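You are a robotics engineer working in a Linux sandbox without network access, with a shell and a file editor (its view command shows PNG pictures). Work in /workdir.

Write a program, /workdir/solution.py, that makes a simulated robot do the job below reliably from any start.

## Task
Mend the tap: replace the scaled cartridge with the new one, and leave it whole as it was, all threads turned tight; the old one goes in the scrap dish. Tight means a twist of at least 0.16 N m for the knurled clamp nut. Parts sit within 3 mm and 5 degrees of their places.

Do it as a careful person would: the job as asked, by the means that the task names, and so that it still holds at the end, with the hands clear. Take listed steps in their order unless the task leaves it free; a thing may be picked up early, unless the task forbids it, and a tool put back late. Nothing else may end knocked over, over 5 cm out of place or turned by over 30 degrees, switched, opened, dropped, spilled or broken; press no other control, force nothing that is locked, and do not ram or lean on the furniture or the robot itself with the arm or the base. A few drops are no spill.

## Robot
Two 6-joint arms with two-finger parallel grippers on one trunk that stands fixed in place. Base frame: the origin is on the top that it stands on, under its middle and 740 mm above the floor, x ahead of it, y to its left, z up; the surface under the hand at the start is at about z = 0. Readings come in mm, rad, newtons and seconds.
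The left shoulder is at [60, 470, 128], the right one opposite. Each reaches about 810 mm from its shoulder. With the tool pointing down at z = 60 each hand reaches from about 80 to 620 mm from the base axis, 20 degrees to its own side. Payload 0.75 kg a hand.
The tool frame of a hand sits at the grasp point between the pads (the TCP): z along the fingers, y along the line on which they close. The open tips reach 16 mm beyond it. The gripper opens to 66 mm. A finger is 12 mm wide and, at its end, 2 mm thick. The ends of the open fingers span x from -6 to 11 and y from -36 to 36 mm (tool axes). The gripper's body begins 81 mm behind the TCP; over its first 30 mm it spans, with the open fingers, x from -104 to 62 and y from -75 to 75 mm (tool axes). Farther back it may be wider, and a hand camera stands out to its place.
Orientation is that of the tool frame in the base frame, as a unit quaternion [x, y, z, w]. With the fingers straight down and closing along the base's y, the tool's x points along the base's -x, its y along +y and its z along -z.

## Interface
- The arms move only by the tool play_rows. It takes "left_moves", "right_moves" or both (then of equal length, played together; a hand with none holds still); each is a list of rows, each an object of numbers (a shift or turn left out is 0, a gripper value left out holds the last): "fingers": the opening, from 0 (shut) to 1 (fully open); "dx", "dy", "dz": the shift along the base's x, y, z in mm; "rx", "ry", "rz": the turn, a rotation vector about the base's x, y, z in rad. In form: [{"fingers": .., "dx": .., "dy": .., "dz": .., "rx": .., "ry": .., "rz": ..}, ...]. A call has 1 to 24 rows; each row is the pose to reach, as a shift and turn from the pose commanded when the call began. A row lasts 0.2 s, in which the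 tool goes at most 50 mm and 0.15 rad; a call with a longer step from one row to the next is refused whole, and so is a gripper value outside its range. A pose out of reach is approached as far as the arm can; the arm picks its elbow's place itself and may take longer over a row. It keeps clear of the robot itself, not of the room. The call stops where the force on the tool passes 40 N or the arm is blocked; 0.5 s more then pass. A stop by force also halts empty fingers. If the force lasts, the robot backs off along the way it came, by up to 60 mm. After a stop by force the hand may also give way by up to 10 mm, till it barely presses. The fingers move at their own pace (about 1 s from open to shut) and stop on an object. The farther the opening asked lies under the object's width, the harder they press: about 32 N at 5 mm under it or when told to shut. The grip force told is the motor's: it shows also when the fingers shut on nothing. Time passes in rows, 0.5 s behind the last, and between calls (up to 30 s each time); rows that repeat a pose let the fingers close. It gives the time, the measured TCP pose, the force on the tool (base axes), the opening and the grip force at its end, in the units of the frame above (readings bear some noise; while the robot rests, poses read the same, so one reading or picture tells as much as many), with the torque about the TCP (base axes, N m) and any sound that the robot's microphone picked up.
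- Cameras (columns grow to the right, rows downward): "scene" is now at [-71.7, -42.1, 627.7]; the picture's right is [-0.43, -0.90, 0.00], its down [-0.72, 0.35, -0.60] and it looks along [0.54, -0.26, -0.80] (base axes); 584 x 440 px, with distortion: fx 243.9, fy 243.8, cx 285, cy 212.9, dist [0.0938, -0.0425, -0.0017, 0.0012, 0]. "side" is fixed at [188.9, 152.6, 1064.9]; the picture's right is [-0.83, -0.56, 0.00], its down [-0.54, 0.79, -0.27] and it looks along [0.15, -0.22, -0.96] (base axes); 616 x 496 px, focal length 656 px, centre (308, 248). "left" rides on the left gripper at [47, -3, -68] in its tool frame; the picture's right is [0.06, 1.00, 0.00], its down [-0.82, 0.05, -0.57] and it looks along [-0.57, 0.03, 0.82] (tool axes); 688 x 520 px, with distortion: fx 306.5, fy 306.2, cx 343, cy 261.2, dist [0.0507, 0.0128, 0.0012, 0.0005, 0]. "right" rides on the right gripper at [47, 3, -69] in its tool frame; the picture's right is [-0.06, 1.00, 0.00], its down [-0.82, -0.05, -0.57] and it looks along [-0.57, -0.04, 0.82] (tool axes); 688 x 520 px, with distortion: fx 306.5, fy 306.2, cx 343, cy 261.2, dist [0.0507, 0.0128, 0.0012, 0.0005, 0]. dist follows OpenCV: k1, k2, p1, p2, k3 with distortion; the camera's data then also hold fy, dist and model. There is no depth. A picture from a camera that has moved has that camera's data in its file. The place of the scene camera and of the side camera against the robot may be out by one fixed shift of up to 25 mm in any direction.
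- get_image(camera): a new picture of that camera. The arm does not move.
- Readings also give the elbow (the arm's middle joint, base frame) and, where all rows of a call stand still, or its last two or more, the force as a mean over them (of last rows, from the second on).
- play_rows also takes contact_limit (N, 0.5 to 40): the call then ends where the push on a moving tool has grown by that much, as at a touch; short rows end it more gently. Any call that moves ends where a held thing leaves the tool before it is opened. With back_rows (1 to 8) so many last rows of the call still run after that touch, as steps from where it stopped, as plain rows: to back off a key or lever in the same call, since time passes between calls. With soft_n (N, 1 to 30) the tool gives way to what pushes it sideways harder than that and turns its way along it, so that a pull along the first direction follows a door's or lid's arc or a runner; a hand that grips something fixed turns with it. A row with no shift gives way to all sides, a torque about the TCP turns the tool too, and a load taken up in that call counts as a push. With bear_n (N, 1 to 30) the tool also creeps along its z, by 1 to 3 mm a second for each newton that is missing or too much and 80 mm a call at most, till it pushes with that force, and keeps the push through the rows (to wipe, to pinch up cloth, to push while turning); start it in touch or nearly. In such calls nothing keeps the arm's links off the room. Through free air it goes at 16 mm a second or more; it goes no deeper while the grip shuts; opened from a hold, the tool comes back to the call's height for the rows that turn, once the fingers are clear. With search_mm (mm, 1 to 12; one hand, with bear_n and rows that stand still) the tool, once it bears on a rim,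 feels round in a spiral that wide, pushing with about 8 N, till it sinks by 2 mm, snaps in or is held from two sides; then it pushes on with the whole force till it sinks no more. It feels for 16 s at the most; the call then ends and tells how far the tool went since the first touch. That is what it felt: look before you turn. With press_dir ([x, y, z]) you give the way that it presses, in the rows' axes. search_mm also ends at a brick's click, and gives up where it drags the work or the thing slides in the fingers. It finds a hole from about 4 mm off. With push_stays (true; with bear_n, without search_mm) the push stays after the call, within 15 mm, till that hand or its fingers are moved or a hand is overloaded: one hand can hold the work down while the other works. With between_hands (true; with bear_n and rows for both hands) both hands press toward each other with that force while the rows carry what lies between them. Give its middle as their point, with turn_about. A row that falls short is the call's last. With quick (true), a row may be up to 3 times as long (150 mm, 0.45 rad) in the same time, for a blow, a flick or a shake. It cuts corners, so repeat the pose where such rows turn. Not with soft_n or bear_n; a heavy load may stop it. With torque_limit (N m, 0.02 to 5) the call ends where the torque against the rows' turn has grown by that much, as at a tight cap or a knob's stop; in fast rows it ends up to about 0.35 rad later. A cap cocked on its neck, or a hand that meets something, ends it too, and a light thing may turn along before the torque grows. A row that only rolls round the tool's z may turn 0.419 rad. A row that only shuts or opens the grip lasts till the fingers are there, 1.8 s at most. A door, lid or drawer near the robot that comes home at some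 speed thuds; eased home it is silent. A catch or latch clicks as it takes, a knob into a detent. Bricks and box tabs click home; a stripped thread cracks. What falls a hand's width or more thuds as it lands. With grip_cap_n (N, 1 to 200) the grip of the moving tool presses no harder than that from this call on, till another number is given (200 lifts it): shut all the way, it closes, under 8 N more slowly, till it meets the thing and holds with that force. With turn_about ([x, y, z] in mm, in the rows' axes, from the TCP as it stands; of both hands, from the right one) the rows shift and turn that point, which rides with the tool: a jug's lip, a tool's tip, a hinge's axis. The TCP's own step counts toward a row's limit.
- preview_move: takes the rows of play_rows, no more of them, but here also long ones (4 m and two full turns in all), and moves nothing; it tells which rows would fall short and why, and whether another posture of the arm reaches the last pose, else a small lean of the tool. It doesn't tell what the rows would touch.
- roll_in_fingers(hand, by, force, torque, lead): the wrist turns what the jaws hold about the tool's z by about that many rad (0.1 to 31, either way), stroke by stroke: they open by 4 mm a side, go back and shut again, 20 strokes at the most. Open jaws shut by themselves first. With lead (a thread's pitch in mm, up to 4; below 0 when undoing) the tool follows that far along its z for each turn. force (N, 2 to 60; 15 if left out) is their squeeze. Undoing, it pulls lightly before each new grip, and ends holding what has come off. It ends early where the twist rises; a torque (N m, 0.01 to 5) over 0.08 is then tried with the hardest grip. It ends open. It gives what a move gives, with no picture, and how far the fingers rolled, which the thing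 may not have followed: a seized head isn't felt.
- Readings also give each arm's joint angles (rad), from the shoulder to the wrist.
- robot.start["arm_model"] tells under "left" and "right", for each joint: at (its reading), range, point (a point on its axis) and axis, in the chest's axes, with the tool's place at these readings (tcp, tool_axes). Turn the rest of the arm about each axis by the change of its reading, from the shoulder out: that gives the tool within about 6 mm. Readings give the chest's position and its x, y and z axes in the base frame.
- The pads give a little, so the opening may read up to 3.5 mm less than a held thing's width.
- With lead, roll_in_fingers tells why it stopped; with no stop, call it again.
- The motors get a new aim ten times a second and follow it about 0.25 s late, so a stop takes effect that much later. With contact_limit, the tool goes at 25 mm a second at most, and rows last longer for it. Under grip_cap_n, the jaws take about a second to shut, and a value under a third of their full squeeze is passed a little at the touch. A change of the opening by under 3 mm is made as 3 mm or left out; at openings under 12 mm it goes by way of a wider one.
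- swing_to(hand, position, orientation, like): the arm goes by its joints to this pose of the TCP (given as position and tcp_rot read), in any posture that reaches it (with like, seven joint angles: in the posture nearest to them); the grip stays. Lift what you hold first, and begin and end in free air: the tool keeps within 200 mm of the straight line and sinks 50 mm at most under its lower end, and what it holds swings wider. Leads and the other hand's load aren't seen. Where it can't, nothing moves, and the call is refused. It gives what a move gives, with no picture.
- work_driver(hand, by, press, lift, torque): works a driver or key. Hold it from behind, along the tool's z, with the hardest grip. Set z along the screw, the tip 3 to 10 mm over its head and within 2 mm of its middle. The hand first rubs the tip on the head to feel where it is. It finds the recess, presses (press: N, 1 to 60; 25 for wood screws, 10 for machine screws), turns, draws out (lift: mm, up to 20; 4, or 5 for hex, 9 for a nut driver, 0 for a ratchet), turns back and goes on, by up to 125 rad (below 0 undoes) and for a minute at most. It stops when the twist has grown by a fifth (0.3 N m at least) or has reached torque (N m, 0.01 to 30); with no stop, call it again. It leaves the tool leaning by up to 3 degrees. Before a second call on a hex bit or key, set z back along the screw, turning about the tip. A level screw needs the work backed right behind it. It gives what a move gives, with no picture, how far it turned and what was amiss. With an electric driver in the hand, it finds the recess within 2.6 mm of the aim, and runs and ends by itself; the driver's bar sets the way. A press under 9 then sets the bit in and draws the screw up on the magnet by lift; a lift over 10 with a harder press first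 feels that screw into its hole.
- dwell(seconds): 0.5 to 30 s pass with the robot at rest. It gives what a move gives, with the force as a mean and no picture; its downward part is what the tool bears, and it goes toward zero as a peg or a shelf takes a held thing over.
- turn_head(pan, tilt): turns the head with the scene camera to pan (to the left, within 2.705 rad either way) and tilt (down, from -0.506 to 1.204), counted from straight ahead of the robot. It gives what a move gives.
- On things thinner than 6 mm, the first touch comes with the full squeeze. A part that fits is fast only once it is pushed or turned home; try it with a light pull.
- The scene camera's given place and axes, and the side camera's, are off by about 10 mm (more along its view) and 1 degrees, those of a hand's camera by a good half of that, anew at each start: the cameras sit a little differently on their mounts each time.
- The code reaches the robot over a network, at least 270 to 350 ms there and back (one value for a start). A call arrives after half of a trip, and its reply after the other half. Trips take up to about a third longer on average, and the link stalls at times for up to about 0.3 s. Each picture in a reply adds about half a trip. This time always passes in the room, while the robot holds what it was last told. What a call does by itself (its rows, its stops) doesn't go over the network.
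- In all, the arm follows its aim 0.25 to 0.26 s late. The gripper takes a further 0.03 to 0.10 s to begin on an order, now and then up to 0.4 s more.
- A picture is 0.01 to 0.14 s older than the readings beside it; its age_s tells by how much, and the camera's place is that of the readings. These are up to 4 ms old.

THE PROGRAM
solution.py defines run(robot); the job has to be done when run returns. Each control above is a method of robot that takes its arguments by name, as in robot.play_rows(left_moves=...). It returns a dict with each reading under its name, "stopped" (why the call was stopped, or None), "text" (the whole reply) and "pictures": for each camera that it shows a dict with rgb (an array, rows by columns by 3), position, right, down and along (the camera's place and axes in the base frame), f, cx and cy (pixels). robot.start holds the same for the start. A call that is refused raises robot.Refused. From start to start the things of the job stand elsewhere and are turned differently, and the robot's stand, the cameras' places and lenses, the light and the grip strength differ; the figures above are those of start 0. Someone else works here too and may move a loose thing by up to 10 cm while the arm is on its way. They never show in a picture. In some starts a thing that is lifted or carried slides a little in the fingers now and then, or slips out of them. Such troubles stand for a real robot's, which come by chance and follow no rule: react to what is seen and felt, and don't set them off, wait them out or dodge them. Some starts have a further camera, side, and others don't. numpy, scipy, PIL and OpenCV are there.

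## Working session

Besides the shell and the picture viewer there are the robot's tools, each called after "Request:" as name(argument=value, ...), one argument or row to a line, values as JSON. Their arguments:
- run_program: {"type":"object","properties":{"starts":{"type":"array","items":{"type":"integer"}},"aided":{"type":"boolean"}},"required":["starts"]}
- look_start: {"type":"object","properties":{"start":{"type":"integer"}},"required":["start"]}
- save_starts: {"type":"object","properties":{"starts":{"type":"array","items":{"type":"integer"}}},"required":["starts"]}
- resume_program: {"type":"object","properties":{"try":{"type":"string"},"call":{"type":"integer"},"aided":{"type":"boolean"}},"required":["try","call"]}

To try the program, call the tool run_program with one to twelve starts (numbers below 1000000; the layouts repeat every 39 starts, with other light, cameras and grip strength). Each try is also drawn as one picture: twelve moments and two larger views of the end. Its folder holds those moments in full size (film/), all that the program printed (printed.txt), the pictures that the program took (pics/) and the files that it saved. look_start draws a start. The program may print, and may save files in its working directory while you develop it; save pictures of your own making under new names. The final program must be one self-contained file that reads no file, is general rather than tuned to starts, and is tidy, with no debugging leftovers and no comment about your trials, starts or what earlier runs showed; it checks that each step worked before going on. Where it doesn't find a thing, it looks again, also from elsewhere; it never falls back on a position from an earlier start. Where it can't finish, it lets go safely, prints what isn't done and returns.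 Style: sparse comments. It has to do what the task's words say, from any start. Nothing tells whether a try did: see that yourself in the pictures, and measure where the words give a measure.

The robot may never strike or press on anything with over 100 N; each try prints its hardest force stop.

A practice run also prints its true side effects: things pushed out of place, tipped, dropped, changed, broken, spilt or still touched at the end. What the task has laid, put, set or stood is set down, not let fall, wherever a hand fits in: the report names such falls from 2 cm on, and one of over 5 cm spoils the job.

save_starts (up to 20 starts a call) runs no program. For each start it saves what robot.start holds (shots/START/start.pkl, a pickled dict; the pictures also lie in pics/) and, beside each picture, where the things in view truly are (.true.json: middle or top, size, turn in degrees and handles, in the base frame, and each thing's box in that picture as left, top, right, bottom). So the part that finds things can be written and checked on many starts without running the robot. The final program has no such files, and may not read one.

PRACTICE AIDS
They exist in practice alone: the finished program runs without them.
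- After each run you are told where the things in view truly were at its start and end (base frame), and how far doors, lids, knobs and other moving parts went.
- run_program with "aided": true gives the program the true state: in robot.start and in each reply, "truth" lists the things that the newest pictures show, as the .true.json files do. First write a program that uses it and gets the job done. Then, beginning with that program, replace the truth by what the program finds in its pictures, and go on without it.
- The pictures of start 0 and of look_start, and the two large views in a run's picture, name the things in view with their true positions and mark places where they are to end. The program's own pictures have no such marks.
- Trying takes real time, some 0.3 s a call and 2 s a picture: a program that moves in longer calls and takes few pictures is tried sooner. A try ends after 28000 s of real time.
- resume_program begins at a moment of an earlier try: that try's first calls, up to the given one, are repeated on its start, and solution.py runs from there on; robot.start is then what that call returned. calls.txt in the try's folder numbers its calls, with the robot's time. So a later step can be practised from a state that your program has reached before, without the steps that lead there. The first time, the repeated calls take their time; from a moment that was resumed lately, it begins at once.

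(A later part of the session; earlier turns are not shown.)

```bash
cd /workdir && cat src/a_base.py
```

```text
from contextlib import contextmanager, suppress
from functools import partial

import cv2
import numpy as np
from scipy.spatial.transform import Rotation

UP = np.array([0.0, 0.0, 1.0])
FULL_OPEN = 66.0
TIP = 16.0
PAD = np.array([3.5, 0.0, TIP])


class Trouble(Exception):
    """The job can't go on."""


class Mishap(Trouble):
    """A step went wrong and may be tried again."""


def turn(axis, angle):
    """Rotation matrices about a base axis (0, 1, 2) for any array of angles."""
    angle = np.asarray(angle, float)
    i, j = (axis + 1) % 3, (axis + 2) % 3
    m = np.zeros(angle.shape + (3, 3))
    m[..., axis, axis] = 1
    m[..., i, i] = m[..., j, j] = np.cos(angle)
    m[..., j, i] = np.sin(angle)
    m[..., i, j] = -m[..., j, i]
    return m


def from_rotvec(v):
    return cv2.Rodrigues(np.asarray(v, float))[0]


def to_rotvec(m):
    return Rotation.from_matrix(m).as_rotvec()


def norm(v):
    return np.linalg.norm(v, axis=-1)


def unit(v):
    return v / (norm(v)[..., None] + 1e-12)


def wrap(angle):
    return (angle + np.pi) % (2 * np.pi) - np.pi


def frame(position=(0, 0, 0), rotation=np.eye(3)):
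    position, rotation = np.asarray(position, float), np.asarray(rotation, float)
    m = np.zeros(np.broadcast_shapes(position.shape[:-1], rotation.shape[:-2]) + (4, 4))
    m[..., :3, :3], m[..., :3, 3], m[..., 3, 3] = rotation, position, 1
    return m


def flat(x, y, yaw, z=0.0):
    return frame((x, y, z), turn(2, yaw))


def shifted(pose, by):
    return frame(pose[..., :3, 3] + by, pose[..., :3, :3])


def nudged(pose, six):
    return pose @ frame(six[:3], from_rotvec(six[3:]))


def apply(pose, points):
    return np.asarray(points, float) @ np.swapaxes(pose[..., :3, :3], -1, -2) + pose[..., None, :3, 3]


def heading(v):
    return np.arctan2(v[..., 1], v[..., 0])


def downward(yaw, tilt=0.0):
    """Tool axes: camera looking towards yaw, fingers leaning that way by tilt."""
    return turn(2, yaw) @ turn(1, np.pi - np.asarray(tilt))


def camera_pose(shot):
    u, _, v = np.linalg.svd(np.array([shot["right"], shot["down"], shot["along"]], float).T)
    return frame(shot["position"], u @ v)


class Arm:
    """Kinematics and motion of one arm. Joint vectors are true angles: reading + offset."""

    JOINTS = [0, 1, 3, 4, 5, 6]
    STIFFNESS = 1e3 * np.array([43, 200, 190, 10, 37, 10])

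    def __init__(self, robot, side):
        self.robot, self.side = robot, side
        model = robot.start["arm_model"][side]
        point = np.array(model["point"]) + robot.start["chest position"]
        at = np.array(model["at"])[self.JOINTS]
        self.limits = np.array(model["range"])[self.JOINTS]
        self.sense = np.sign(model["axis"][0][2])
        self.shoulder = point[1]
        upper = point[3] - point[1]
        self.upper = norm(upper)
        self.crook = np.arcsin(upper @ turn(2, self.sense * at[0])[:, 0] / self.upper) - at[1]
        self.fore = norm(point[5] - point[3])
        self.hand = norm(np.array(model["tcp"]) - model["point"][5])
        self.given_mount = np.linalg.inv(self.tool(at)) @ camera_pose(robot.start["pictures"][side])
        self.offset, self.sag, self.heard = np.zeros(6), np.zeros(6), ""
        self.take(robot.start)
        self.command = self.tool(self.reading)

    def links(self, q):
        """Elbow, wrist and tool frame."""
        q = np.moveaxis(np.asarray(q, float), -1, 0)
        base = turn(2, self.sense * q[0])
        elbow = self.shoulder + self.upper * (base @ turn(1, q[1] + self.crook))[..., 2]
        fore = base @ turn(1, q[1] + q[2] - np.pi / 2)
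        wrist = elbow + self.fore * fore[..., 0]
        axes = fore @ turn(0, self.sense * q[3]) @ turn(1, q[4]) @ turn(0, self.sense * q[5]) @ turn(1, np.pi / 2)
        return elbow, wrist, frame(wrist + self.hand * axes[..., 2], axes)

    def tool(self, q):
        return self.links(q)[2]

    def joints(self, pose, roll=0.0):
        """Inverse kinematics; a pose out of reach gives a straight elbow."""
        w = pose[..., :3, 3] - self.hand * pose[..., :3, 2] - self.shoulder
        yaw, d = heading(w), norm(w)
        bend = np.arccos(np.clip((d * d - self.upper**2 - self.fore**2) / (2 * self.upper * self.fore), -1, 1))
        lean = np.arccos(w[..., 2] / d) - np.arctan2(self.fore * np.sin(bend), self.upper + self.fore * np.cos(bend))
        fore = turn(2, yaw) @ turn(1, lean + bend - np.pi / 2)
        m = np.swapaxes(fore, -1, -2) @ pose[..., :3, :3] @ turn(1, -np.pi / 2)
        last = self.sense * np.arctan2(m[..., 0, 1], m[..., 0, 2])
        return np.stack([self.sense * yaw, lean - self.crook, bend + self.crook,
                         self.sense * np.arctan2(m[..., 1, 0], -m[..., 2, 0]),
                         np.arccos(np.clip(m[..., 0, 0], -1, 1)), roll + wrap(last - roll)], -1)

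    def spare(self, q):
        """Distance from the joint limits, the straight elbow and the straight wrist."""
        low, high = self.limits.T.copy()
        low[2], low[3], high[3], low[4] = self.crook + 0.15, -1.5, 1.5, 0.3
        return np.minimum(q - self.offset - low, high - q + self.offset).min(-1)

    @property
    def q(self):
        return self.reading + self.offset

    @property
    def pose(self):
        return self.tool(self.q)

    @property
    def tips(self):
        return apply(self.pose, [PAD])[0]

    def take(self, reply):
        q = np.array(reply[self.side + "_joint angles"])[self.JOINTS]
        # The position reading is finer than the joint readings.
        here = self.tool(q)[:3, 3]
        jac = (self.tool(q + 1e-4 * np.eye(6))[:, :3, 3] - here).T / 1e-4
        miss = np.array(reply[self.side + "_position"]) - here
        self.reading = q + jac.T @ np.linalg.solve(jac @ jac.T + 150**2 * np.eye(3), miss)
        self.width = reply[self.side + "_gripper_width"]
        self.squeeze = reply[self.side + "_finger_force"]
        self.force = np.array(reply[self.side + "_wrist_force"])
        self.moment = np.array(reply[self.side + "_moment"])
        self.heard += str(reply.get("heard", ""))

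    def resistance(self, way):
        """The force against going up (1) or down (-1): the mean of what elbow and shoulder tell, less friction."""
        _, wrist, tool = self.links(self.reading)
        out = unit((wrist - self.shoulder) * (1, 1, 0))
        by_shoulder = np.cross(wrist - self.shoulder, self.force) @ np.cross(out, UP) / ((tool[:3, 3] - self.shoulder) @ out)
        return -way * (self.force[2] + by_shoulder) / 2 - 2

    def band(self, q):
        """How far a command has to lead each joint before friction lets it move."""
        reach = norm((self.tool(q)[:3, 3] - self.shoulder)[:2])
        return np.array([1.6, 0.023 * reach, 5.2, 2.0, 2.0, 2.0]) * 1e-3

    def sides(self):
        """Where the command lies within each joint's band, from -1 to 1."""
        return np.clip((self.joints(self.command, self.reading[5]) - self.reading - self.sag) / self.band(self.q), -1, 1)

    def swing(self, pose):
        """Goes to a pose as it is read; from then on the command is known."""
        like = np.insert(self.joints(pose), 2, 0.0)
        reply = self.robot.swing_to(hand=self.side, position=pose[:3, 3].tolist(), like=like.tolist(),
                                    orientation=Rotation.from_matrix(pose[:3, :3]).as_quat().tolist())
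        self.take(reply)
        self.command = self.tool(self.reading) if reply["stopped"] else pose

    def play(self, commands, fingers=None, **options):
        """Sends commanded tool poses as rows; returns why the call stopped, or None."""
        rows, spin = [], np.zeros(3)
        for pose in commands:
            v = to_rotvec(pose[:3, :3] @ self.command[:3, :3].T)
            spin = min(v, v - 2 * np.pi * unit(v), key=lambda w: norm(w - spin))
            values = np.r_[pose[:3, 3] - self.command[:3, 3], spin]
            rows.append(dict(zip(("dx", "dy", "dz", "rx", "ry", "rz"), map(float, values))))
            if fingers is not None:
                rows[-1]["fingers"] = float(np.clip(fingers / FULL_OPEN, 0, 1))
        reply = self.robot.play_rows(**{self.side + "_moves": rows}, **options)
        self.take(reply)
        stopped = reply["stopped"] or ("out of reach" if "out of reach" in reply["text"] else None)
        self.command = self.tool(self.reading) if stopped else commands[-1]
        if stopped:
            dbg("   STOP", stopped, self.width, self.pose[:3, 3])
        return stopped

    def obey(self, commands, fingers=None):
        """Sends commanded joint vectors, one a row; a long first step is split up."""
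        first = np.linalg.inv(self.command) @ self.tool(commands[0])
        rows = int(max(norm(first[:3, 3]) / 40, norm(to_rotvec(first[:3, :3])) / 0.125))
        commands = list(np.linspace(self.joints(self.command, commands[0][5]), commands[0], rows + 2)[1:-1]) + list(commands)
        for i in range(0, len(commands), 24):
            stopped = self.play(list(self.tool(commands[i:i + 24])), fingers)
            if stopped:
                raise Mishap("the " + self.side + " arm stopped: " + stopped)

    def follow(self, path, fingers=None):
        """Runs along joint vectors, one a row, leading each joint by its friction band."""
        side, mark, commands = self.sides(), self.q, []
        for q in path:
            moves = np.abs(q - mark) > 8e-4
            side, mark = np.where(moves, np.sign(q - mark), side), np.where(moves, q, mark)
            commands.append(mark - self.offset + self.sag + self.band(q) * side)
        self.obey(commands + commands[-1:] * 2, fingers)
        if np.abs(mark - self.q).max() > 0.12:
            raise Mishap("the " + self.side + " arm was held back")
        self.sag = np.clip(self.sag + mark - self.q, -0.05, 0.05)

    def sweep(self, *stops):
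        """Rows through joint vectors, straight in joint space, eased at both ends."""
        path = np.concatenate([stops[:1]] + [np.linspace(a, b, 13)[1:] for a, b in zip(stops, stops[1:])])
        poses = self.tool(path)
        shift = norm(np.diff(poses[:, :3, 3], axis=0))
        angle = norm(to_rotvec(poses[1:, :3, :3] @ np.swapaxes(poses[:-1, :3, :3], 1, 2)))
        rows = np.r_[0, np.cumsum(np.maximum(shift / 30, angle / 0.11) + 1e-6)]
        n = int(np.ceil(rows[-1]))
        pace = np.r_[0.5, np.ones(n - 1), 0.35, 0.15] if n > 1 else np.ones(1)
        return list(np.array([np.interp(np.cumsum(pace) / pace.sum() * rows[-1], rows, q) for q in path.T]).T)

    def slide(self, pose, step=10.0):
        """Moves the tool in a straight line."""
        here = self.pose
        way, spin = pose[:3, 3] - here[:3, 3], to_rotvec(pose[:3, :3] @ here[:3, :3].T)
        n = max(1, int(np.ceil(max(norm(way) / step, norm(spin) / 0.08))))
        self.follow([self.joints(frame(here[:3, 3] + way * t, from_rotvec(spin * t) @ here[:3, :3]), self.q[5])
                     for t in np.arange(1, n + 1) / n])

    def settle(self, pose, point, across=0.5, height=1.0):
        """Comes down in free air till a point of the tool is where the pose has it."""
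        point = np.r_[point, 1]
        for n in range(9):
            miss = (pose @ point - self.pose @ point)[:3]
            spin = to_rotvec(pose[:3, :3] @ self.pose[:3, :3].T)
            dbg("      settle", n, miss, np.degrees(spin))
            if norm(miss[:2]) < across + 0.08 * n and abs(miss[2]) < height and norm(spin) < 0.03:
                return
            if norm(miss[:2]) > 5 or norm(spin) > 0.03 or not -9 < miss[2] < height:
                self.slide(shifted(pose, 4 * UP))
                continue
            near = self.tool(self.q + 1e-4 * np.eye(6))
            jac = np.c_[(near @ point - self.pose @ point)[:, :3],
                        40 * to_rotvec(near[:, :3, :3] @ self.pose[:3, :3].T)].T / 1e-4
            dq = np.linalg.solve(jac, np.eye(6)[2] * miss[2] * 0.85 * (miss[2] < -height))
            # Sideways corrections are left to the joints with the least friction.
            light = [0, 3, 4, 5]
            if norm(miss[:2]) > 0.7 * across:
                dq[light] += 0.8 * np.linalg.lstsq(jac[:, light], np.r_[miss[:2], 0, 40 * spin], rcond=None)[0]
            self.follow([self.q + dq])

    def drive(self, way, longest=4.0, aim=None):
        """Goes straight up (1) or down (-1) step by step. Yields how far it is held back, and by what force."""
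        line, side = shifted(self.pose, -self.pose[2, 3] * UP), self.sides()
        aim = self.tips if aim is None else aim
        lag, step, trim = 0.0, min(4.0, longest), np.zeros(6)
        while lag < 100:
            height = self.pose[2, 3]
            path = self.joints(shifted(line, np.outer(height + way * step * np.array([0, 0.5, 1, 1]), UP)), self.q[5])
            side = np.where(np.abs(path[2] - path[0]) > 1e-4 * step, np.sign(path[2] - path[0]), side)
            # The lag is taken up by bending each joint as an upright force does, so nothing pushes sideways.
            jac = (apply(self.tool(self.q + 1e-4 * np.eye(6)), [PAD])[:, 0] - self.tips).T / 1e-4
            bend = jac[2] / self.STIFFNESS
            lead = self.band(self.q) * side + way * lag * bend / (jac[2] @ bend) + trim
            stopped = self.play(list(self.tool(path[1:] - self.offset + self.sag + lead)))
            if stopped and "force" not in stopped:
                raise Mishap("the " + self.side + " arm stopped: " + stopped)
            went, miss = way * (self.pose[2, 3] - height), (aim - self.tips)[:2]
            lag, force = (np.inf, np.inf) if stopped else (max(0.0, lag + step - went), self.resistance(way))
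            step = min(2 * step, longest) if lag < 3 else min(7.0, 2 * longest) if went < 1.5 and force < 14 else 3.5
            trim[[0, 4]] += np.linalg.lstsq(jac[:2, [0, 4]], 0.7 * unit(miss) * max(norm(miss) - 0.4, 0), rcond=None)[0]
            trim = np.clip(trim, -0.025, 0.025) * (0.9, 0, 0, 0, 1, 0)
            dbg("      drive lag", lag, "res", self.resistance(way), "went", went, "miss", miss, "z", self.pose[2, 3], "F", self.force, self.width, self.heard)
            yield lag, force

    def relax(self):
        """Takes the push off."""
        self.obey([self.reading + self.sag] * 2)

    def roll(self, angle, step=0.4, **options):
        """Turns the last joint alone, clockwise as seen from behind the tool."""
        angles = np.linspace(0, angle, int(np.ceil(abs(angle) / step)) + 1)[1:]
        return self.play(list(self.command @ frame(rotation=turn(2, np.r_[angles, angle]))), **options)

    def grip(self, opening, force=200):
        self.play([self.command] * 3, fingers=opening, grip_cap_n=force)
```

```bash
cd /workdir && cat src/b_see.py
```

```text
BOARD_TOP = 8.0
BOARD_HALF = np.array([165.0, 340.0])
BOARD_COLOUR = np.array([96.0, 120.0, 103.0], np.float32)
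PLATE_TOP = 21.7
PLATE_HALF = np.array([74.8, 59.8])
DISH_HALF = np.array([55.0, 55.0])
AXIS_ON_PLATE = -20.0
# Outline of a finger as its camera sees it: tool x, distance from the pad, tool z.
FINGER = np.array([[22, 80, -30], [22, 30, -30], [16.9, 26.2, -30], [9.2, 0.1, 16], [-0.8, 0, 15.6], [-24.4, 6.6, -50]])


def greenness(rgb):
    return rgb[..., 1] - (rgb[..., 0] + rgb[..., 2]) / 2


def sample(image, uv):
    shape = uv.shape[:-1]
    uv = uv.reshape(-1, 2).astype(np.float32)
    grid = np.resize(uv, (len(uv) // 4096 + 1, min(4096, len(uv) + 1), 2))
    values = cv2.remap(image, grid, None, cv2.INTER_LINEAR, borderMode=cv2.BORDER_REPLICATE)
    return values.reshape((-1,) + image.shape[2:])[:len(uv)].reshape(shape + image.shape[2:])


def grid(*axes):
    return np.stack(np.meshgrid(*axes, indexing="ij"), -1)


class Picture:
    """A picture in colours scaled to those of the board, with the camera's model."""

    def __init__(self, shot, arm=None):
        self.shot, self.arm, self.colours = shot, arm, {}
        if arm:
            self.reading, self.width = arm.reading, arm.width
        rgb = cv2.GaussianBlur(shot["rgb"].astype(np.float32), (0, 0), 0.8)
        some = rgb[::4, ::4].reshape(-1, 3)
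        level = some.mean(1)
        board = some[(level > 45) & (greenness(some) > 0.11 * level) & (np.abs(some[:, 2] / (some[:, 1] + 1) - 0.78) < 0.22)]
        self.rgb = rgb * BOARD_COLOUR / np.median(board, 0) if len(board) > 200 else rgb
        self.green = greenness(self.rgb)
        self.grey = self.rgb.mean(2)
        self.root = np.sqrt(self.rgb + 10)
        self.glare = np.clip((rgb.min(2) - 170) / 40, 0, 1)
        self.free = np.ones(self.grey.shape, np.float32)
        self.camera = camera_pose(shot)

    def project(self, points, camera=None):
        camera = self.camera if camera is None else camera
        p = (points - camera[:3, 3]) @ camera[:3, :3]
        depth = np.maximum(p[..., 2], 1.0)
        x, y = p[..., 0] / depth, p[..., 1] / depth
        k1, k2, p1, p2, k3 = self.shot["dist"]
        r = np.minimum(x * x + y * y, 3.0)
        a = 1 + r * (k1 + r * (k2 + r * k3))
        return np.stack([self.shot["f"] * (x * a + 2 * p1 * x * y + p2 * (r + 2 * x * x)) + self.shot["cx"],
                         self.shot["fy"] * (y * a + p1 * (r + 2 * y * y) + 2 * p2 * x * y) + self.shot["cy"]], -1)

    def likeness(self, colour):
        """How much each pixel is of a colour, from 0 to 1."""
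        if colour not in self.colours:
            r, g, b = np.moveaxis(self.rgb, -1, 0) / (self.grey + 8)
            green = np.minimum(g - (r + b) / 2 - 0.05, g - r) / 0.06
            amount = {"green": green, "not green": 1 - green,
                      "white": np.minimum(1 - green, np.minimum((self.grey - 55) / 20, (0.45 - np.abs(r - b)) / 0.15)),
                      "tan": np.minimum(np.minimum(r - b - 0.08, r - g + 0.02), 0.35 - r + g) / 0.06,
                      "red": np.minimum(r - g - 0.3, 0.35 - g + b) / 0.2,
                      "brass": np.maximum(np.minimum(g - b - 0.25, r - g + 0.15) / 0.2, 0.8 * self.glare),
                      "blue": (b - np.maximum(r, g) - 0.08) / 0.15}[colour]
            self.colours[colour] = np.clip(amount, 0, 1).astype(np.float32)
        return self.colours[colour]

    def shows(self, uv):
        return sample(self.free, uv) > 0.5

    def mask_fingers(self, mount):
        free = np.zeros(self.grey.shape, np.uint8)
        free[3:-3, 3:-3] = 1
        if self.arm:
            for side in (-1, 1):
                corners = finger_outline(self.width, side)
                line = np.concatenate([np.linspace(a, b, 8) for a, b in zip(corners, corners[1:])])
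                uv = np.clip(self.project(line, mount), -2000, 2000)
                uv = np.r_[uv, [[uv[-1, 0], 2000], [side * 2000, 2000], [side * 2000, uv[0, 1]]]].astype(np.int32)
                cv2.fillPoly(free, [uv], 0)
                cv2.polylines(free, [uv], True, 0, 5)
        self.free = free.astype(np.float32)

    def normals(self, points, outward, along, camera):
        """Pixels of edge points, and the edge's normals in the picture."""
        uv = self.project(points, camera)
        normal = unit(self.project(points + 0.2 * along, camera) - uv)[:, ::-1] * (1, -1)
        side = np.sign(((self.project(points + 0.2 * outward, camera) - uv) * normal).sum(1))
        return uv, normal * side[:, None]

    def find_edges(self, channel, uv, normal, reach, least):
        """The strongest rise of a channel along each normal, and the grey before and behind it."""
        steps = np.arange(-np.ceil(reach.max()) - 3, np.ceil(reach.max()) + 3.1, 0.5)
        line = uv[:, None] + normal[:, None] * steps[:, None]
        along = normal[:, None, ::-1] * (1, -1)
        profile = np.mean([sample(channel, line + along * k) for k in range(-2, 3)], 0)
        rise, steps = profile[:, 6:] - profile[:, :-6], steps[3:-3]
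        best = np.where(np.abs(steps) <= reach[:, None], rise, -np.inf).argmax(1)
        a, b, c = (rise[np.arange(len(uv)), best + k] for k in (-1, 0, 1))
        found = uv + normal * (steps[best] + 0.25 * np.clip((a - c) / np.minimum(a - 2 * b + c, -1e-6), -2, 2))[:, None]
        good = (b > least) & (b >= a) & (b >= c)
        return found, good, sample(self.grey, found - 2.5 * normal), sample(self.grey, found + 2.5 * normal)

    def find_rectangle(self, half, height, colour, yaws):
        """Searches the work top for a green, red or dark rectangle. Returns a score, and its place and yaw."""
        step = 3.0
        spots = grid(np.arange(60, 660, step), np.arange(-560, 560, step), [height])[:, :, 0]
        uv = self.project(spots)
        rgb = sample(self.rgb, uv)
        level = rgb.mean(-1) + 5
        green = np.clip(greenness(rgb) / level / 0.08 - 1, -1, 1)
        plain = (np.ptp(rgb, axis=-1) < 0.45 * level) & (level < 135)
        alike = {"green": green, "dark": np.where((green < 0) & ~plain, 0.1, -green),
                 "red": 1.5 * sample(self.likeness("red"), uv) - 0.5}[colour]
        alike = (alike * self.shows(uv)).astype(np.float32)
        span = np.arange(-np.ceil(norm(half) / step) - 6, np.ceil(norm(half) / step) + 7) * step
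        best = (-1.0, None)
        for yaw in yaws:
            inside = (half - np.abs(grid(span, span) @ turn(2, yaw)[:2, :2])).min(-1)
            kernel = np.clip(inside / step, -1, 1) * (np.abs(inside) < 15)
            score = cv2.filter2D(alike, -1, (kernel / np.abs(kernel).sum()).astype(np.float32),
                                 borderType=cv2.BORDER_CONSTANT)
            if score.max() > best[0]:
                best = score.max(), np.r_[spots.reshape(-1, 3)[score.argmax(), :2], yaw]
        return best


def in_sight(points, picture, blockers, margin=-0.15):
    shown = np.ones(len(points), bool)
    for part, pose in blockers:
        back = np.linalg.inv(pose)
        shown &= ~part.hides(apply(back, points), apply(back, picture.camera[None, :3, 3])[0], margin)
    return shown


def finger_outline(width, side):
    return (FINGER + (0, width / 2, 0)) * (1, side, 1)


def rectangle_outline(half, top, eye, count):
    """Points, outward and edge directions of the outline of a slab on the board, seen from eye."""
    points, outward = [], []
    for out in np.array([(1, 0), (0, 1), (-1, 0), (0, -1)]):
        line = half * (out + np.linspace(-0.96, 0.96, count)[:, None] * out[::-1])
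        points.append(np.c_[line, np.full(count, BOARD_TOP if (eye[:2] - half * out) @ out > 0 else top)])
        outward += [np.r_[out, 0]] * count
    return np.vstack(points), np.array(outward), np.cross(UP, outward)


class Survey:
    """Kalman filter of the joints' offsets, the cameras' mounts and the places of board and tap."""

    OFFSET = {"left": slice(0, 6), "right": slice(12, 18)}
    MOUNT = {"left": slice(6, 12), "right": slice(18, 24)}
    HEAD, BOARD, PLATE, SWAY = slice(24, 30), slice(30, 33), slice(33, 36), slice(36, 42)
    HAND_DOUBT = [0.025] * 6 + [7.0] * 3 + [0.007] * 3
    DOUBT = np.array(HAND_DOUBT * 2 + [20.0] * 3 + [0.02] * 3 + [60.0, 60.0, 0.3] * 2 + [8e-4] * 6)

    def __init__(self):
        self.x = np.zeros(len(self.DOUBT))
        self.cov = np.diag(self.DOUBT**2)

    @property
    def board(self):
        return flat(*self.x[self.BOARD])

    @property
    def tap(self):
        return flat(*self.x[self.PLATE]) @ flat(AXIS_ON_PLATE, 0, 0)

    def doubt_tap(self, mm):
        self.cov[self.PLATE, self.PLATE] += np.diag([mm, mm, mm / 100])**2

    def mount(self, arm, x=None):
        return nudged(arm.given_mount, (self.x if x is None else x)[self.MOUNT[arm.side]])

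    def cameras(self, picture, x):
        """The camera's pose in the base, and in the frames of the things it is checked on."""
        arm = picture.arm
        if arm:
            mount = self.mount(arm, x)
            camera = arm.tool(picture.reading + x[self.OFFSET[arm.side]] + x[self.SWAY]) @ mount
        else:
            mount = camera = nudged(camera_pose(picture.shot), x[self.HEAD])
        return {"base": camera, "fingers": mount, "board": np.linalg.inv(flat(*x[self.BOARD])) @ camera,
                "plate": np.linalg.inv(flat(*x[self.PLATE])) @ camera}

    def place(self, picture):
        cameras = self.cameras(picture, self.x)
        picture.camera = cameras["base"]
        picture.mask_fingers(cameras["fingers"])
        return cameras

    def outline(self, picture, thing, camera):
        if thing == "board":
            points, outward, along = rectangle_outline(BOARD_HALF, BOARD_TOP, camera[:3, 3], 40)
            return points, -outward, along
        if thing == "plate":
            return rectangle_outline(PLATE_HALF, PLATE_TOP, camera[:3, 3], 25)
        points, outward, along = [], [], []
        for side in (-1, 1):
            corners = finger_outline(picture.width, side)
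            for i, first, last, out in ((2, 0.7, 0.95, (1, 0, 0)), (3, 0.2, 0.8, (0, -side, 0)), (4, 0.08, 0.55, (0, -side, 0))):
                way = corners[i + 1] - corners[i]
                points += list(corners[i] + np.linspace(first, last, 6)[:, None] * way)
                outward += [out] * 6
                along += [unit(way)] * 6
        return np.array(points), np.array(outward, float), np.array(along)

    def misses(self, picture, marks):
        """How far the marked points lie from where they are seen, and how that changes with the state."""
        def at(x):
            cameras = self.cameras(picture, x)
            return np.concatenate([((picture.project(points, cameras[thing]) - uv) * normal).sum(1)
                                   for thing, (points, uv, normal) in marks.items()])
        miss, steps = at(self.x), 1e-3 * self.DOUBT
        return miss, np.array([at(self.x + step) - miss for step in np.diag(steps)]).T / steps

    def correct(self, picture, marks, prior, noise):
        mean, cov = prior
        for _ in range(3):
            miss, jac = self.misses(picture, marks)
            weight = 1 / (noise**2 + 2 * miss**2)
            known = np.linalg.inv(cov)
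            self.cov = np.linalg.inv(known + jac.T @ (weight[:, None] * jac))
            self.x = self.x - self.cov @ (jac.T @ (weight * miss) + known @ (self.x - mean))

    def marks(self, picture, things, least_reach, blockers):
        """Edges found near where the things' outlines should be, and the share of each that agrees."""
        cameras, marks, shares = self.place(picture), {}, {}
        for thing in things:
            points, outward, along = self.outline(picture, thing, cameras[thing])
            uv, normal = picture.normals(points, outward, along, cameras[thing])
            jac = self.misses(picture, {thing: (points, uv, normal)})[1]
            reach = np.clip(3 * np.sqrt(((jac @ self.cov) * jac).sum(1)), least_reach, 25)
            if thing == "fingers":
                found, good, before, _ = picture.find_edges(np.minimum(picture.grey, 95), uv, normal, reach, 14)
                shown, good = np.ones(len(uv), bool), good & (before < 70)
            else:
                found, good, before, behind = picture.find_edges(picture.green, uv, normal, reach, 4)
                shown = picture.shows(uv) & picture.shows(found)
                shown &= in_sight(apply(picture.camera @ np.linalg.inv(cameras[thing]), points), picture, blockers, 1.5)
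                good &= shown & ((thing == "plate") | (before > 0.9 * behind))
            marks[thing] = points[good], found[good], normal[good]
            shares[thing] = (good & (norm(found - uv) < 1.5)).sum(), shown.sum()
        return marks, shares

    def update(self, picture, things=("board", "plate"), guess=None, blockers=()):
        """Takes in a picture. Returns how many outline points of each thing agree, of how many in view."""
        self.x[self.SWAY] = self.cov[self.SWAY] = self.cov[:, self.SWAY] = 0
        self.cov[self.SWAY, self.SWAY] = np.diag(self.DOUBT[self.SWAY]**2)
        prior = self.x.copy(), self.cov.copy()
        if guess:
            self.place(picture)
            marks = {}
            for thing, pose in guess.items():
                camera = np.linalg.inv(flat(*pose)) @ picture.camera
                points, outward, along = self.outline(picture, thing, camera)
                marks[thing] = (points, *picture.normals(points, outward, along, camera))
            self.correct(picture, marks, prior, 25.0)
        for least_reach, noise in ((6, 6.0), (4, 3.0), (3, 1.5), (2.5, 1.0)):
            self.correct(picture, self.marks(picture, things, least_reach, blockers)[0], prior, noise)
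        if picture.arm:
            picture.arm.offset = self.x[self.OFFSET[picture.arm.side]] + self.x[self.SWAY]
        return self.marks(picture, things, 2.5, blockers)[1]

    def search_plate(self, picture):
        self.place(picture)
        yaws = self.x[self.PLATE][2] + np.radians(np.arange(-90, 90, 4))
        return picture.find_rectangle(PLATE_HALF, (BOARD_TOP + PLATE_TOP) / 2, "dark", yaws)
```

```bash
cd /workdir && cat src/c_parts.py src/d_plan.py
```

```text
def circle(radius, z, count):
    return radius * turn(2, np.linspace(0, 2 * np.pi, count, endpoint=False))[..., 0] + z * UP


class Part:
    """A round part, with its frame in the middle of its underside.

    solid: radius, bottom and top of its stacked cylinders; limb: the same, after a distance along x.
    edges: radius and height of circles that show; faces: the same, with the colour seen from above.
    seat: height of the underside on the tap; tip: how far above that the fingertips hold it.
    entry: height of the underside at which it meets its first close fit.
    ledge: radius and height at which fingertips can push it down; snaps: it is heard going home.
    """

    def __init__(self, name, solid, edges=(), faces=(), seat=0, tip=0, entry=0, ledge=None, snaps=False, limb=()):
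        self.name, self.edges, self.faces, self.seat, self.tip, self.entry = name, edges, faces, seat, tip, entry
        self.ledge, self.snaps = ledge, snaps
        self.solid, self.limb = np.array(solid, float), np.array(limb, float).reshape(-1, 4)
        self.blocks = np.vstack([np.insert(self.solid, 0, 0, 1), self.limb])
        self.radius, self.height = self.solid[:, 0].max(), self.solid[:, 2].max()
        self.posts = np.array([(x, 0, radius, top) for x, radius, _, top in self.blocks])
        # The pose is counted from the tap while the part is on it.
        self.on_tap, self.pose, self.lost = False, None, False

    def put_on_tap(self):
        self.on_tap, self.pose = True, flat(0, 0, 0, self.seat)

    def hides(self, points, eye, margin=-0.15):
        ray = eye - points
        hidden = np.zeros(len(points), bool)
        for x, radius, bottom, top in self.blocks:
            start = points[:, :2] - (x, 0)
            nearest = -(start * ray[:, :2]).sum(1) / ((ray[:, :2]**2).sum(1) + 1e-9)
            ends = np.sort((np.array([[bottom + 0.2], [top - 0.2]]) - points[:, 2]) / (ray[:, 2] + 1e-9), 0)
            t = np.clip(nearest, np.maximum(ends[0], 0), ends[1])
            hidden |= (ends[1] > 0) & (norm(start + t[:, None] * ray[:, :2]) < radius + margin)
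        return hidden

    def outline(self, pose, eye):
        """Points and directions of the edges that show from eye."""
        eye = (eye - pose[:3, 3]) @ pose[:3, :3]
        points = [circle(radius, z, int(12 + 2 * radius)) for radius, z in self.edges]
        along = [unit(np.cross(UP, ring)) for ring in points]
        for radius, bottom, top in self.solid:
            if norm(eye[:2]) > 1.05 * radius and top - bottom > 5:
                z = np.linspace(bottom + 1.5, top - 1.5, int((top - bottom) / 4))
                for side in (-1, 1):
                    out = turn(2, heading(eye) + side * np.arccos(radius / norm(eye[:2])))[:, 0]
                    points.append(radius * out + z[:, None] * UP)
                    along.append(np.tile(UP, (len(z), 1)))
        points, along = np.vstack(points), np.vstack(along)
        shown = ~self.hides(points, eye)
        return apply(pose, points[shown]), along[shown] @ pose[:3, :3].T

    def match(self, picture, pose, moves, pivot, others=()):
        """Scores the outline after each move (a shift and a turn about the pivot)."""
        eye = picture.camera[:3, 3]
        points, along = self.outline(pose, eye)
        shown = in_sight(points, picture, others)
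        if shown.sum() < 8:
            return np.zeros(len(moves))
        points, along = points[shown], along[shown]
        normal = picture.normals(points, unit(np.cross(along, points - eye)), along, picture.camera)[1]
        uv = picture.project(points + moves[:, None, :3] + np.cross(moves[:, None, 3:], points - pivot))
        apart = np.sort(np.abs(((uv - uv[len(uv) // 2]) * normal).sum(-1)).max(1))
        across = normal * np.clip(0.6 * apart[min(len(apart) - 1, 4)], 1.0, 4.0)
        contrast = norm(sample(picture.root, uv + across) - sample(picture.root, uv - across))
        shown = picture.shows(uv)
        return (shown * contrast / (contrast + 1.0)).sum(1) / np.maximum(shown.sum(1), 0.5 * len(points) + 1)

    def fit(self, picture, pose, ways, pivot=None, first=9, others=(), leads=3):
        """Searches along the ways (each the largest move), finer and finer. Returns the pose and its score."""
        ways, pivot = np.array(ways, float), pose[:3, 3] if pivot is None else pivot
        steps = grid(*[np.linspace(-1, 1, first)] * len(ways)).reshape(-1, len(ways))
        scores = self.match(picture, pose, steps @ ways, pivot, others) - 1e-4 * norm(steps)
        finer, found = ways * 2.4 / (first - 1), []
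        for i in {*np.argsort(-scores)[:leads], *[len(steps) // 2] * (leads > 1)}:
            move = steps[i] @ ways
            moved = frame(pivot + move[:3], from_rotvec(move[3:])) @ frame(-pivot) @ pose
            done = np.abs(finer * (1, 1, 1, 30, 30, 30)).max() < 0.08
            found.append((moved, scores[i]) if done else self.fit(picture, moved, finer, pivot + move[:3], 5, others, 1))
        return max(found, key=lambda result: result[1])

    def colour_match(self, picture, poses, rings=None):
        """For each pose, how well the faces' colours agree, and how much of them is in view."""
        agree, shown = [], []
        for radius, z, colour in rings or self.faces:
            uv = picture.project(apply(poses, circle(radius, z, 12)))
            shown.append(picture.shows(uv))
            agree.append(sample(picture.likeness(colour), uv) * shown[-1])
        return np.mean(agree, (0, -1)) / np.maximum(np.mean(shown, (0, -1)), 0.4), np.mean(shown, (0, -1))

    def search(self, pictures, places):
        """Scores places for the part standing there, with the board round it."""
        poses, total, views = frame(places), 0.0, 0.0
        for picture in pictures:
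            agree, shown = self.colour_match(picture, poses)
            round_it = self.colour_match(picture, poses, [(self.radius + 5, self.solid[0, 2], "green")])[0]
            total, views = total + shown * agree * np.minimum(0.3 + round_it, 0.8 + 0.2 * round_it), views + shown
        return total / np.maximum(views, 0.6 + 0.1 * len(pictures))


def lever_turn(picture, pose):
    """By how much the lever is turned from the pose, told by the red and the blue dot on it; else zero."""
    span = np.arange(-16, 16.1, 0.25)
    points = grid(span, span, [24.3])[:, :, 0]
    rgb = sample(picture.rgb, picture.project(apply(pose, points)))
    dots = []
    for channel in (0, 2):
        tint = (rgb[..., channel] - np.delete(rgb, channel, -1).max(-1)) / (rgb.mean(-1) + 25)
        peaks = cv2.GaussianBlur(tint, (0, 0), 5) - cv2.GaussianBlur(tint, (0, 0), 16)
        peaks[norm(points[..., :2]) > 12] = 0
        near = norm(points - points.reshape(-1, 3)[peaks.argmax()]) < 5.5
        low, high = np.percentile(tint[near], (25, 90))
        if high - low < 0.1:
            return 0.0
        dots.append(points[near & (tint > (low + high) / 2)].mean(0))
    return wrap(heading(dots[0] - dots[1]) + np.pi / 2) if 11 < norm(dots[0] - dots[1]) < 15.5 else 0.0


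def make_cartridge(name, body, boss):
    return Part(name, [(15, 0, 36), (10, 36, 51), (5, 51, 74)], [(15, 0), (15, 36), (10, 36), (10, 51), (5, 51), (5, 74)],
                [(12.5, 36, body), (12.5, 26, body), (7.5, 51, boss), (2, 73, "brass")],
                seat=98, tip=24, entry=116, ledge=(12, 36))


def make_parts():
    return [
        Part("tap", [(26, PLATE_TOP, 98), (19, 98, 116)], limb=[(x, 16, 76, 96) for x in range(36, 109, 12)]),
        Part("lever", [(24, 0, 20.5), (20, 20.5, 24.3)], [(24, 0), (24, 20.5), (20, 24.3)], [(15, 24.3, "not green")],
             seat=160, tip=4, entry=172, ledge=(8, 24.3), snaps=True,
             limb=[(x, 13, 14 + x / 6, 25 + x / 6) for x in range(26, 87, 10)]),
        Part("shroud", [(26, 0, 60.8), (25.6, 60.8, 61.4)], [(26, 0), (25.6, 61.4), (8.2, 61.4)],
             [(13, 61.4, "not green"), (22, 61.4, "not green")],
             seat=98, tip=30, entry=145, ledge=(15, 61.4), snaps=True),
        Part("limiter ring", [(14.9, 0, 8)], [(14.9, 0), (14.9, 8), (5.7, 8)], [(8, 8, "red"), (12.5, 8, "red")],
             seat=149, tip=3.5, entry=172, ledge=(9, 8)),
        Part("clamp nut", [(22.8, 0, 41.2)], [(22.8, 0), (22.8, 41.2), (11, 41.2)],
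             [(14, 41, "brass"), (20, 41, "brass")], seat=104, tip=16, entry=116),
        Part("thrust collar", [(14.9, 0, 8)], [(14.9, 0), (14.9, 8), (10.9, 8)], [(13, 8, "white")],
             seat=134, tip=4, entry=149, ledge=(12, 8)),
        make_cartridge("old cartridge", "tan", "tan"), make_cartridge("new cartridge", "blue", "white"),
        Part("scrap dish", [(70, 0, 12)], faces=[(25, 4, "red"), (45, 6, "red")])]


# Things stand in the way as posts: x, y, radius, top.
PLATE_POSTS = [(x, y, 42, 23) for x in (-25, 20, 65) for y in (-30, 30)]
POLE = [(0, 0, 60, 700)]
DISH_FLOOR = 12.0


def placed(pose, posts):
    posts = np.array(posts, float).reshape(-1, 4)
    return np.c_[apply(pose, posts[:, :3] * (1, 1, 0))[:, :2], posts[:, 2], posts[:, 3] + pose[2, 3]]


def hand_points(opening):
    """Points on the fingers, the camera and the gripper's body, in the tool frame."""
    fingers = [(x, side * (opening / 2 + out), TIP - back)
               for back in (0, 15, 30, 50, 70) for x in (-1 - 0.36 * back, 9 + 0.35 * back)
               for out in (0.1 * back, 3 + 0.5 * back) for side in (-1, 1)]
    camera = [(x, y, -58) for x in (35, 66) for y in (-24, 0, 24)]
    body = [(x, y, -81) for x in np.linspace(-104, 62, 5) for y in np.linspace(-75, 75, 5)]
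    return np.array(fingers + camera + body, float)


def load_points(part, in_hand):
    """Points on the underside and the handle of a held part, in the tool frame."""
    handle = [(x + radius, y, bottom) for x, radius, bottom, _ in part.limb[::2] for y in (-radius, radius)]
    return apply(in_hand, np.vstack([circle(part.radius, 0, 8), [(0, 0, 0)], np.reshape(handle, (-1, 3))]))


def clearance(arm, q, points, posts, board):
    """Least distance of hand and forearm from the posts and from what stands round the board."""
    elbow, wrist, tool = arm.links(q)
    limb = [wrist + (tool[..., :3, 3] - wrist) * t for t in (0.2, 0.45)] + [wrist + (elbow - wrist) * t for t in np.linspace(0, 1, 8)]
    p = np.concatenate([apply(tool, points), np.stack(limb, -2)], -2).astype(np.float32)
    thick = np.r_[np.zeros(len(points)), np.full(len(limb), 42.0)]
    least = np.full(p.shape[:-1], np.inf)
    for x, y, radius, top in posts:
        least = np.minimum(least, np.maximum(np.hypot(p[..., 0] - x, p[..., 1] - y) - radius, p[..., 2] - top))
    local = apply(np.linalg.inv(board), p)
    behind = 0.87 * (BOARD_HALF[0] + 15 + 0.55 * local[..., 2] - local[..., 0])
    beside = np.maximum(BOARD_HALF[1] + 25 - np.abs(local[..., 1]), local[..., 2] - 120)
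    beside = np.where(thick > 0, np.inf, beside)
    return (np.minimum(least, np.minimum(behind, beside)) - thick).min(-1)


def grasp_pose(part, pose, yaw, tilt):
    """The tool's pose that holds a part, for any arrays of part poses, yaws and tilts."""
    axes = downward(yaw, tilt)
    return frame(pose[..., :3, 3] + pose[..., :3, 2] * (part.tip + 5 * np.abs(np.sin(tilt))[..., None]) - axes @ PAD, axes)


def within_reach(arm, pose):
    """The pose, drawn toward the shoulder as far as needed."""
    wrist = pose[:3, 3] - arm.hand * pose[:3, 2] - arm.shoulder
    most = np.sqrt(max((arm.upper + arm.fore - 9)**2 - wrist[2]**2, 1e4))
    return shifted(pose, -unit(wrist * (1, 1, 0)) * max(0.0, norm(wrist[:2]) - most))


def route(arm, goal, points, posts, board):
    """Joint rows to a pose: the lowest way that keeps clear, or else the clearest."""
    ends = np.array([arm.q, arm.joints(goal)])
    wanted = min(18.0, 0.75 * clearance(arm, ends, points, posts, board).min() - 0.5)
    top, best = max(arm.pose[2, 3], goal[2, 3]), (-np.inf, -np.inf, None)
    for height, lift_start, lift_end in [(top, 0, 0), (top, 1, 1)] + [
            (top + more, *lifts) for more in (25, 60, 110, 170, 240) for lifts in ((0, 1), (1, 0), (1, 1))]:
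        stops = [ends[0]]
        for pose, q, lifted, order in ((arm.pose, ends[0], lift_start, 1), (goal, ends[1], lift_end, -1)):
            if lifted and height > pose[2, 3] + 3:
                for rise in np.linspace(0, height - pose[2, 3], 4)[1:][::order]:
                    stops.append(arm.joints(within_reach(arm, shifted(pose, rise * UP)), q[5]))
        rows = arm.sweep(*stops, ends[1])
        dense = np.concatenate([np.linspace(a, b, 4)[1:] for a, b in zip([ends[0]] + rows, rows)])
        if arm.spare(dense).min() < min(0.05, arm.spare(ends).min() - 0.01):
            continue
        room = clearance(arm, dense, points, posts, board).min()
        if room >= wanted:
            return rows
        best = max(best, (room - 0.2 * len(rows), room, rows), key=lambda found: found[0])
    if best[1] < min(wanted - 3.0, 3.0):
        raise Mishap("no clear way for the " + arm.side + " hand")
    return best[2]
```

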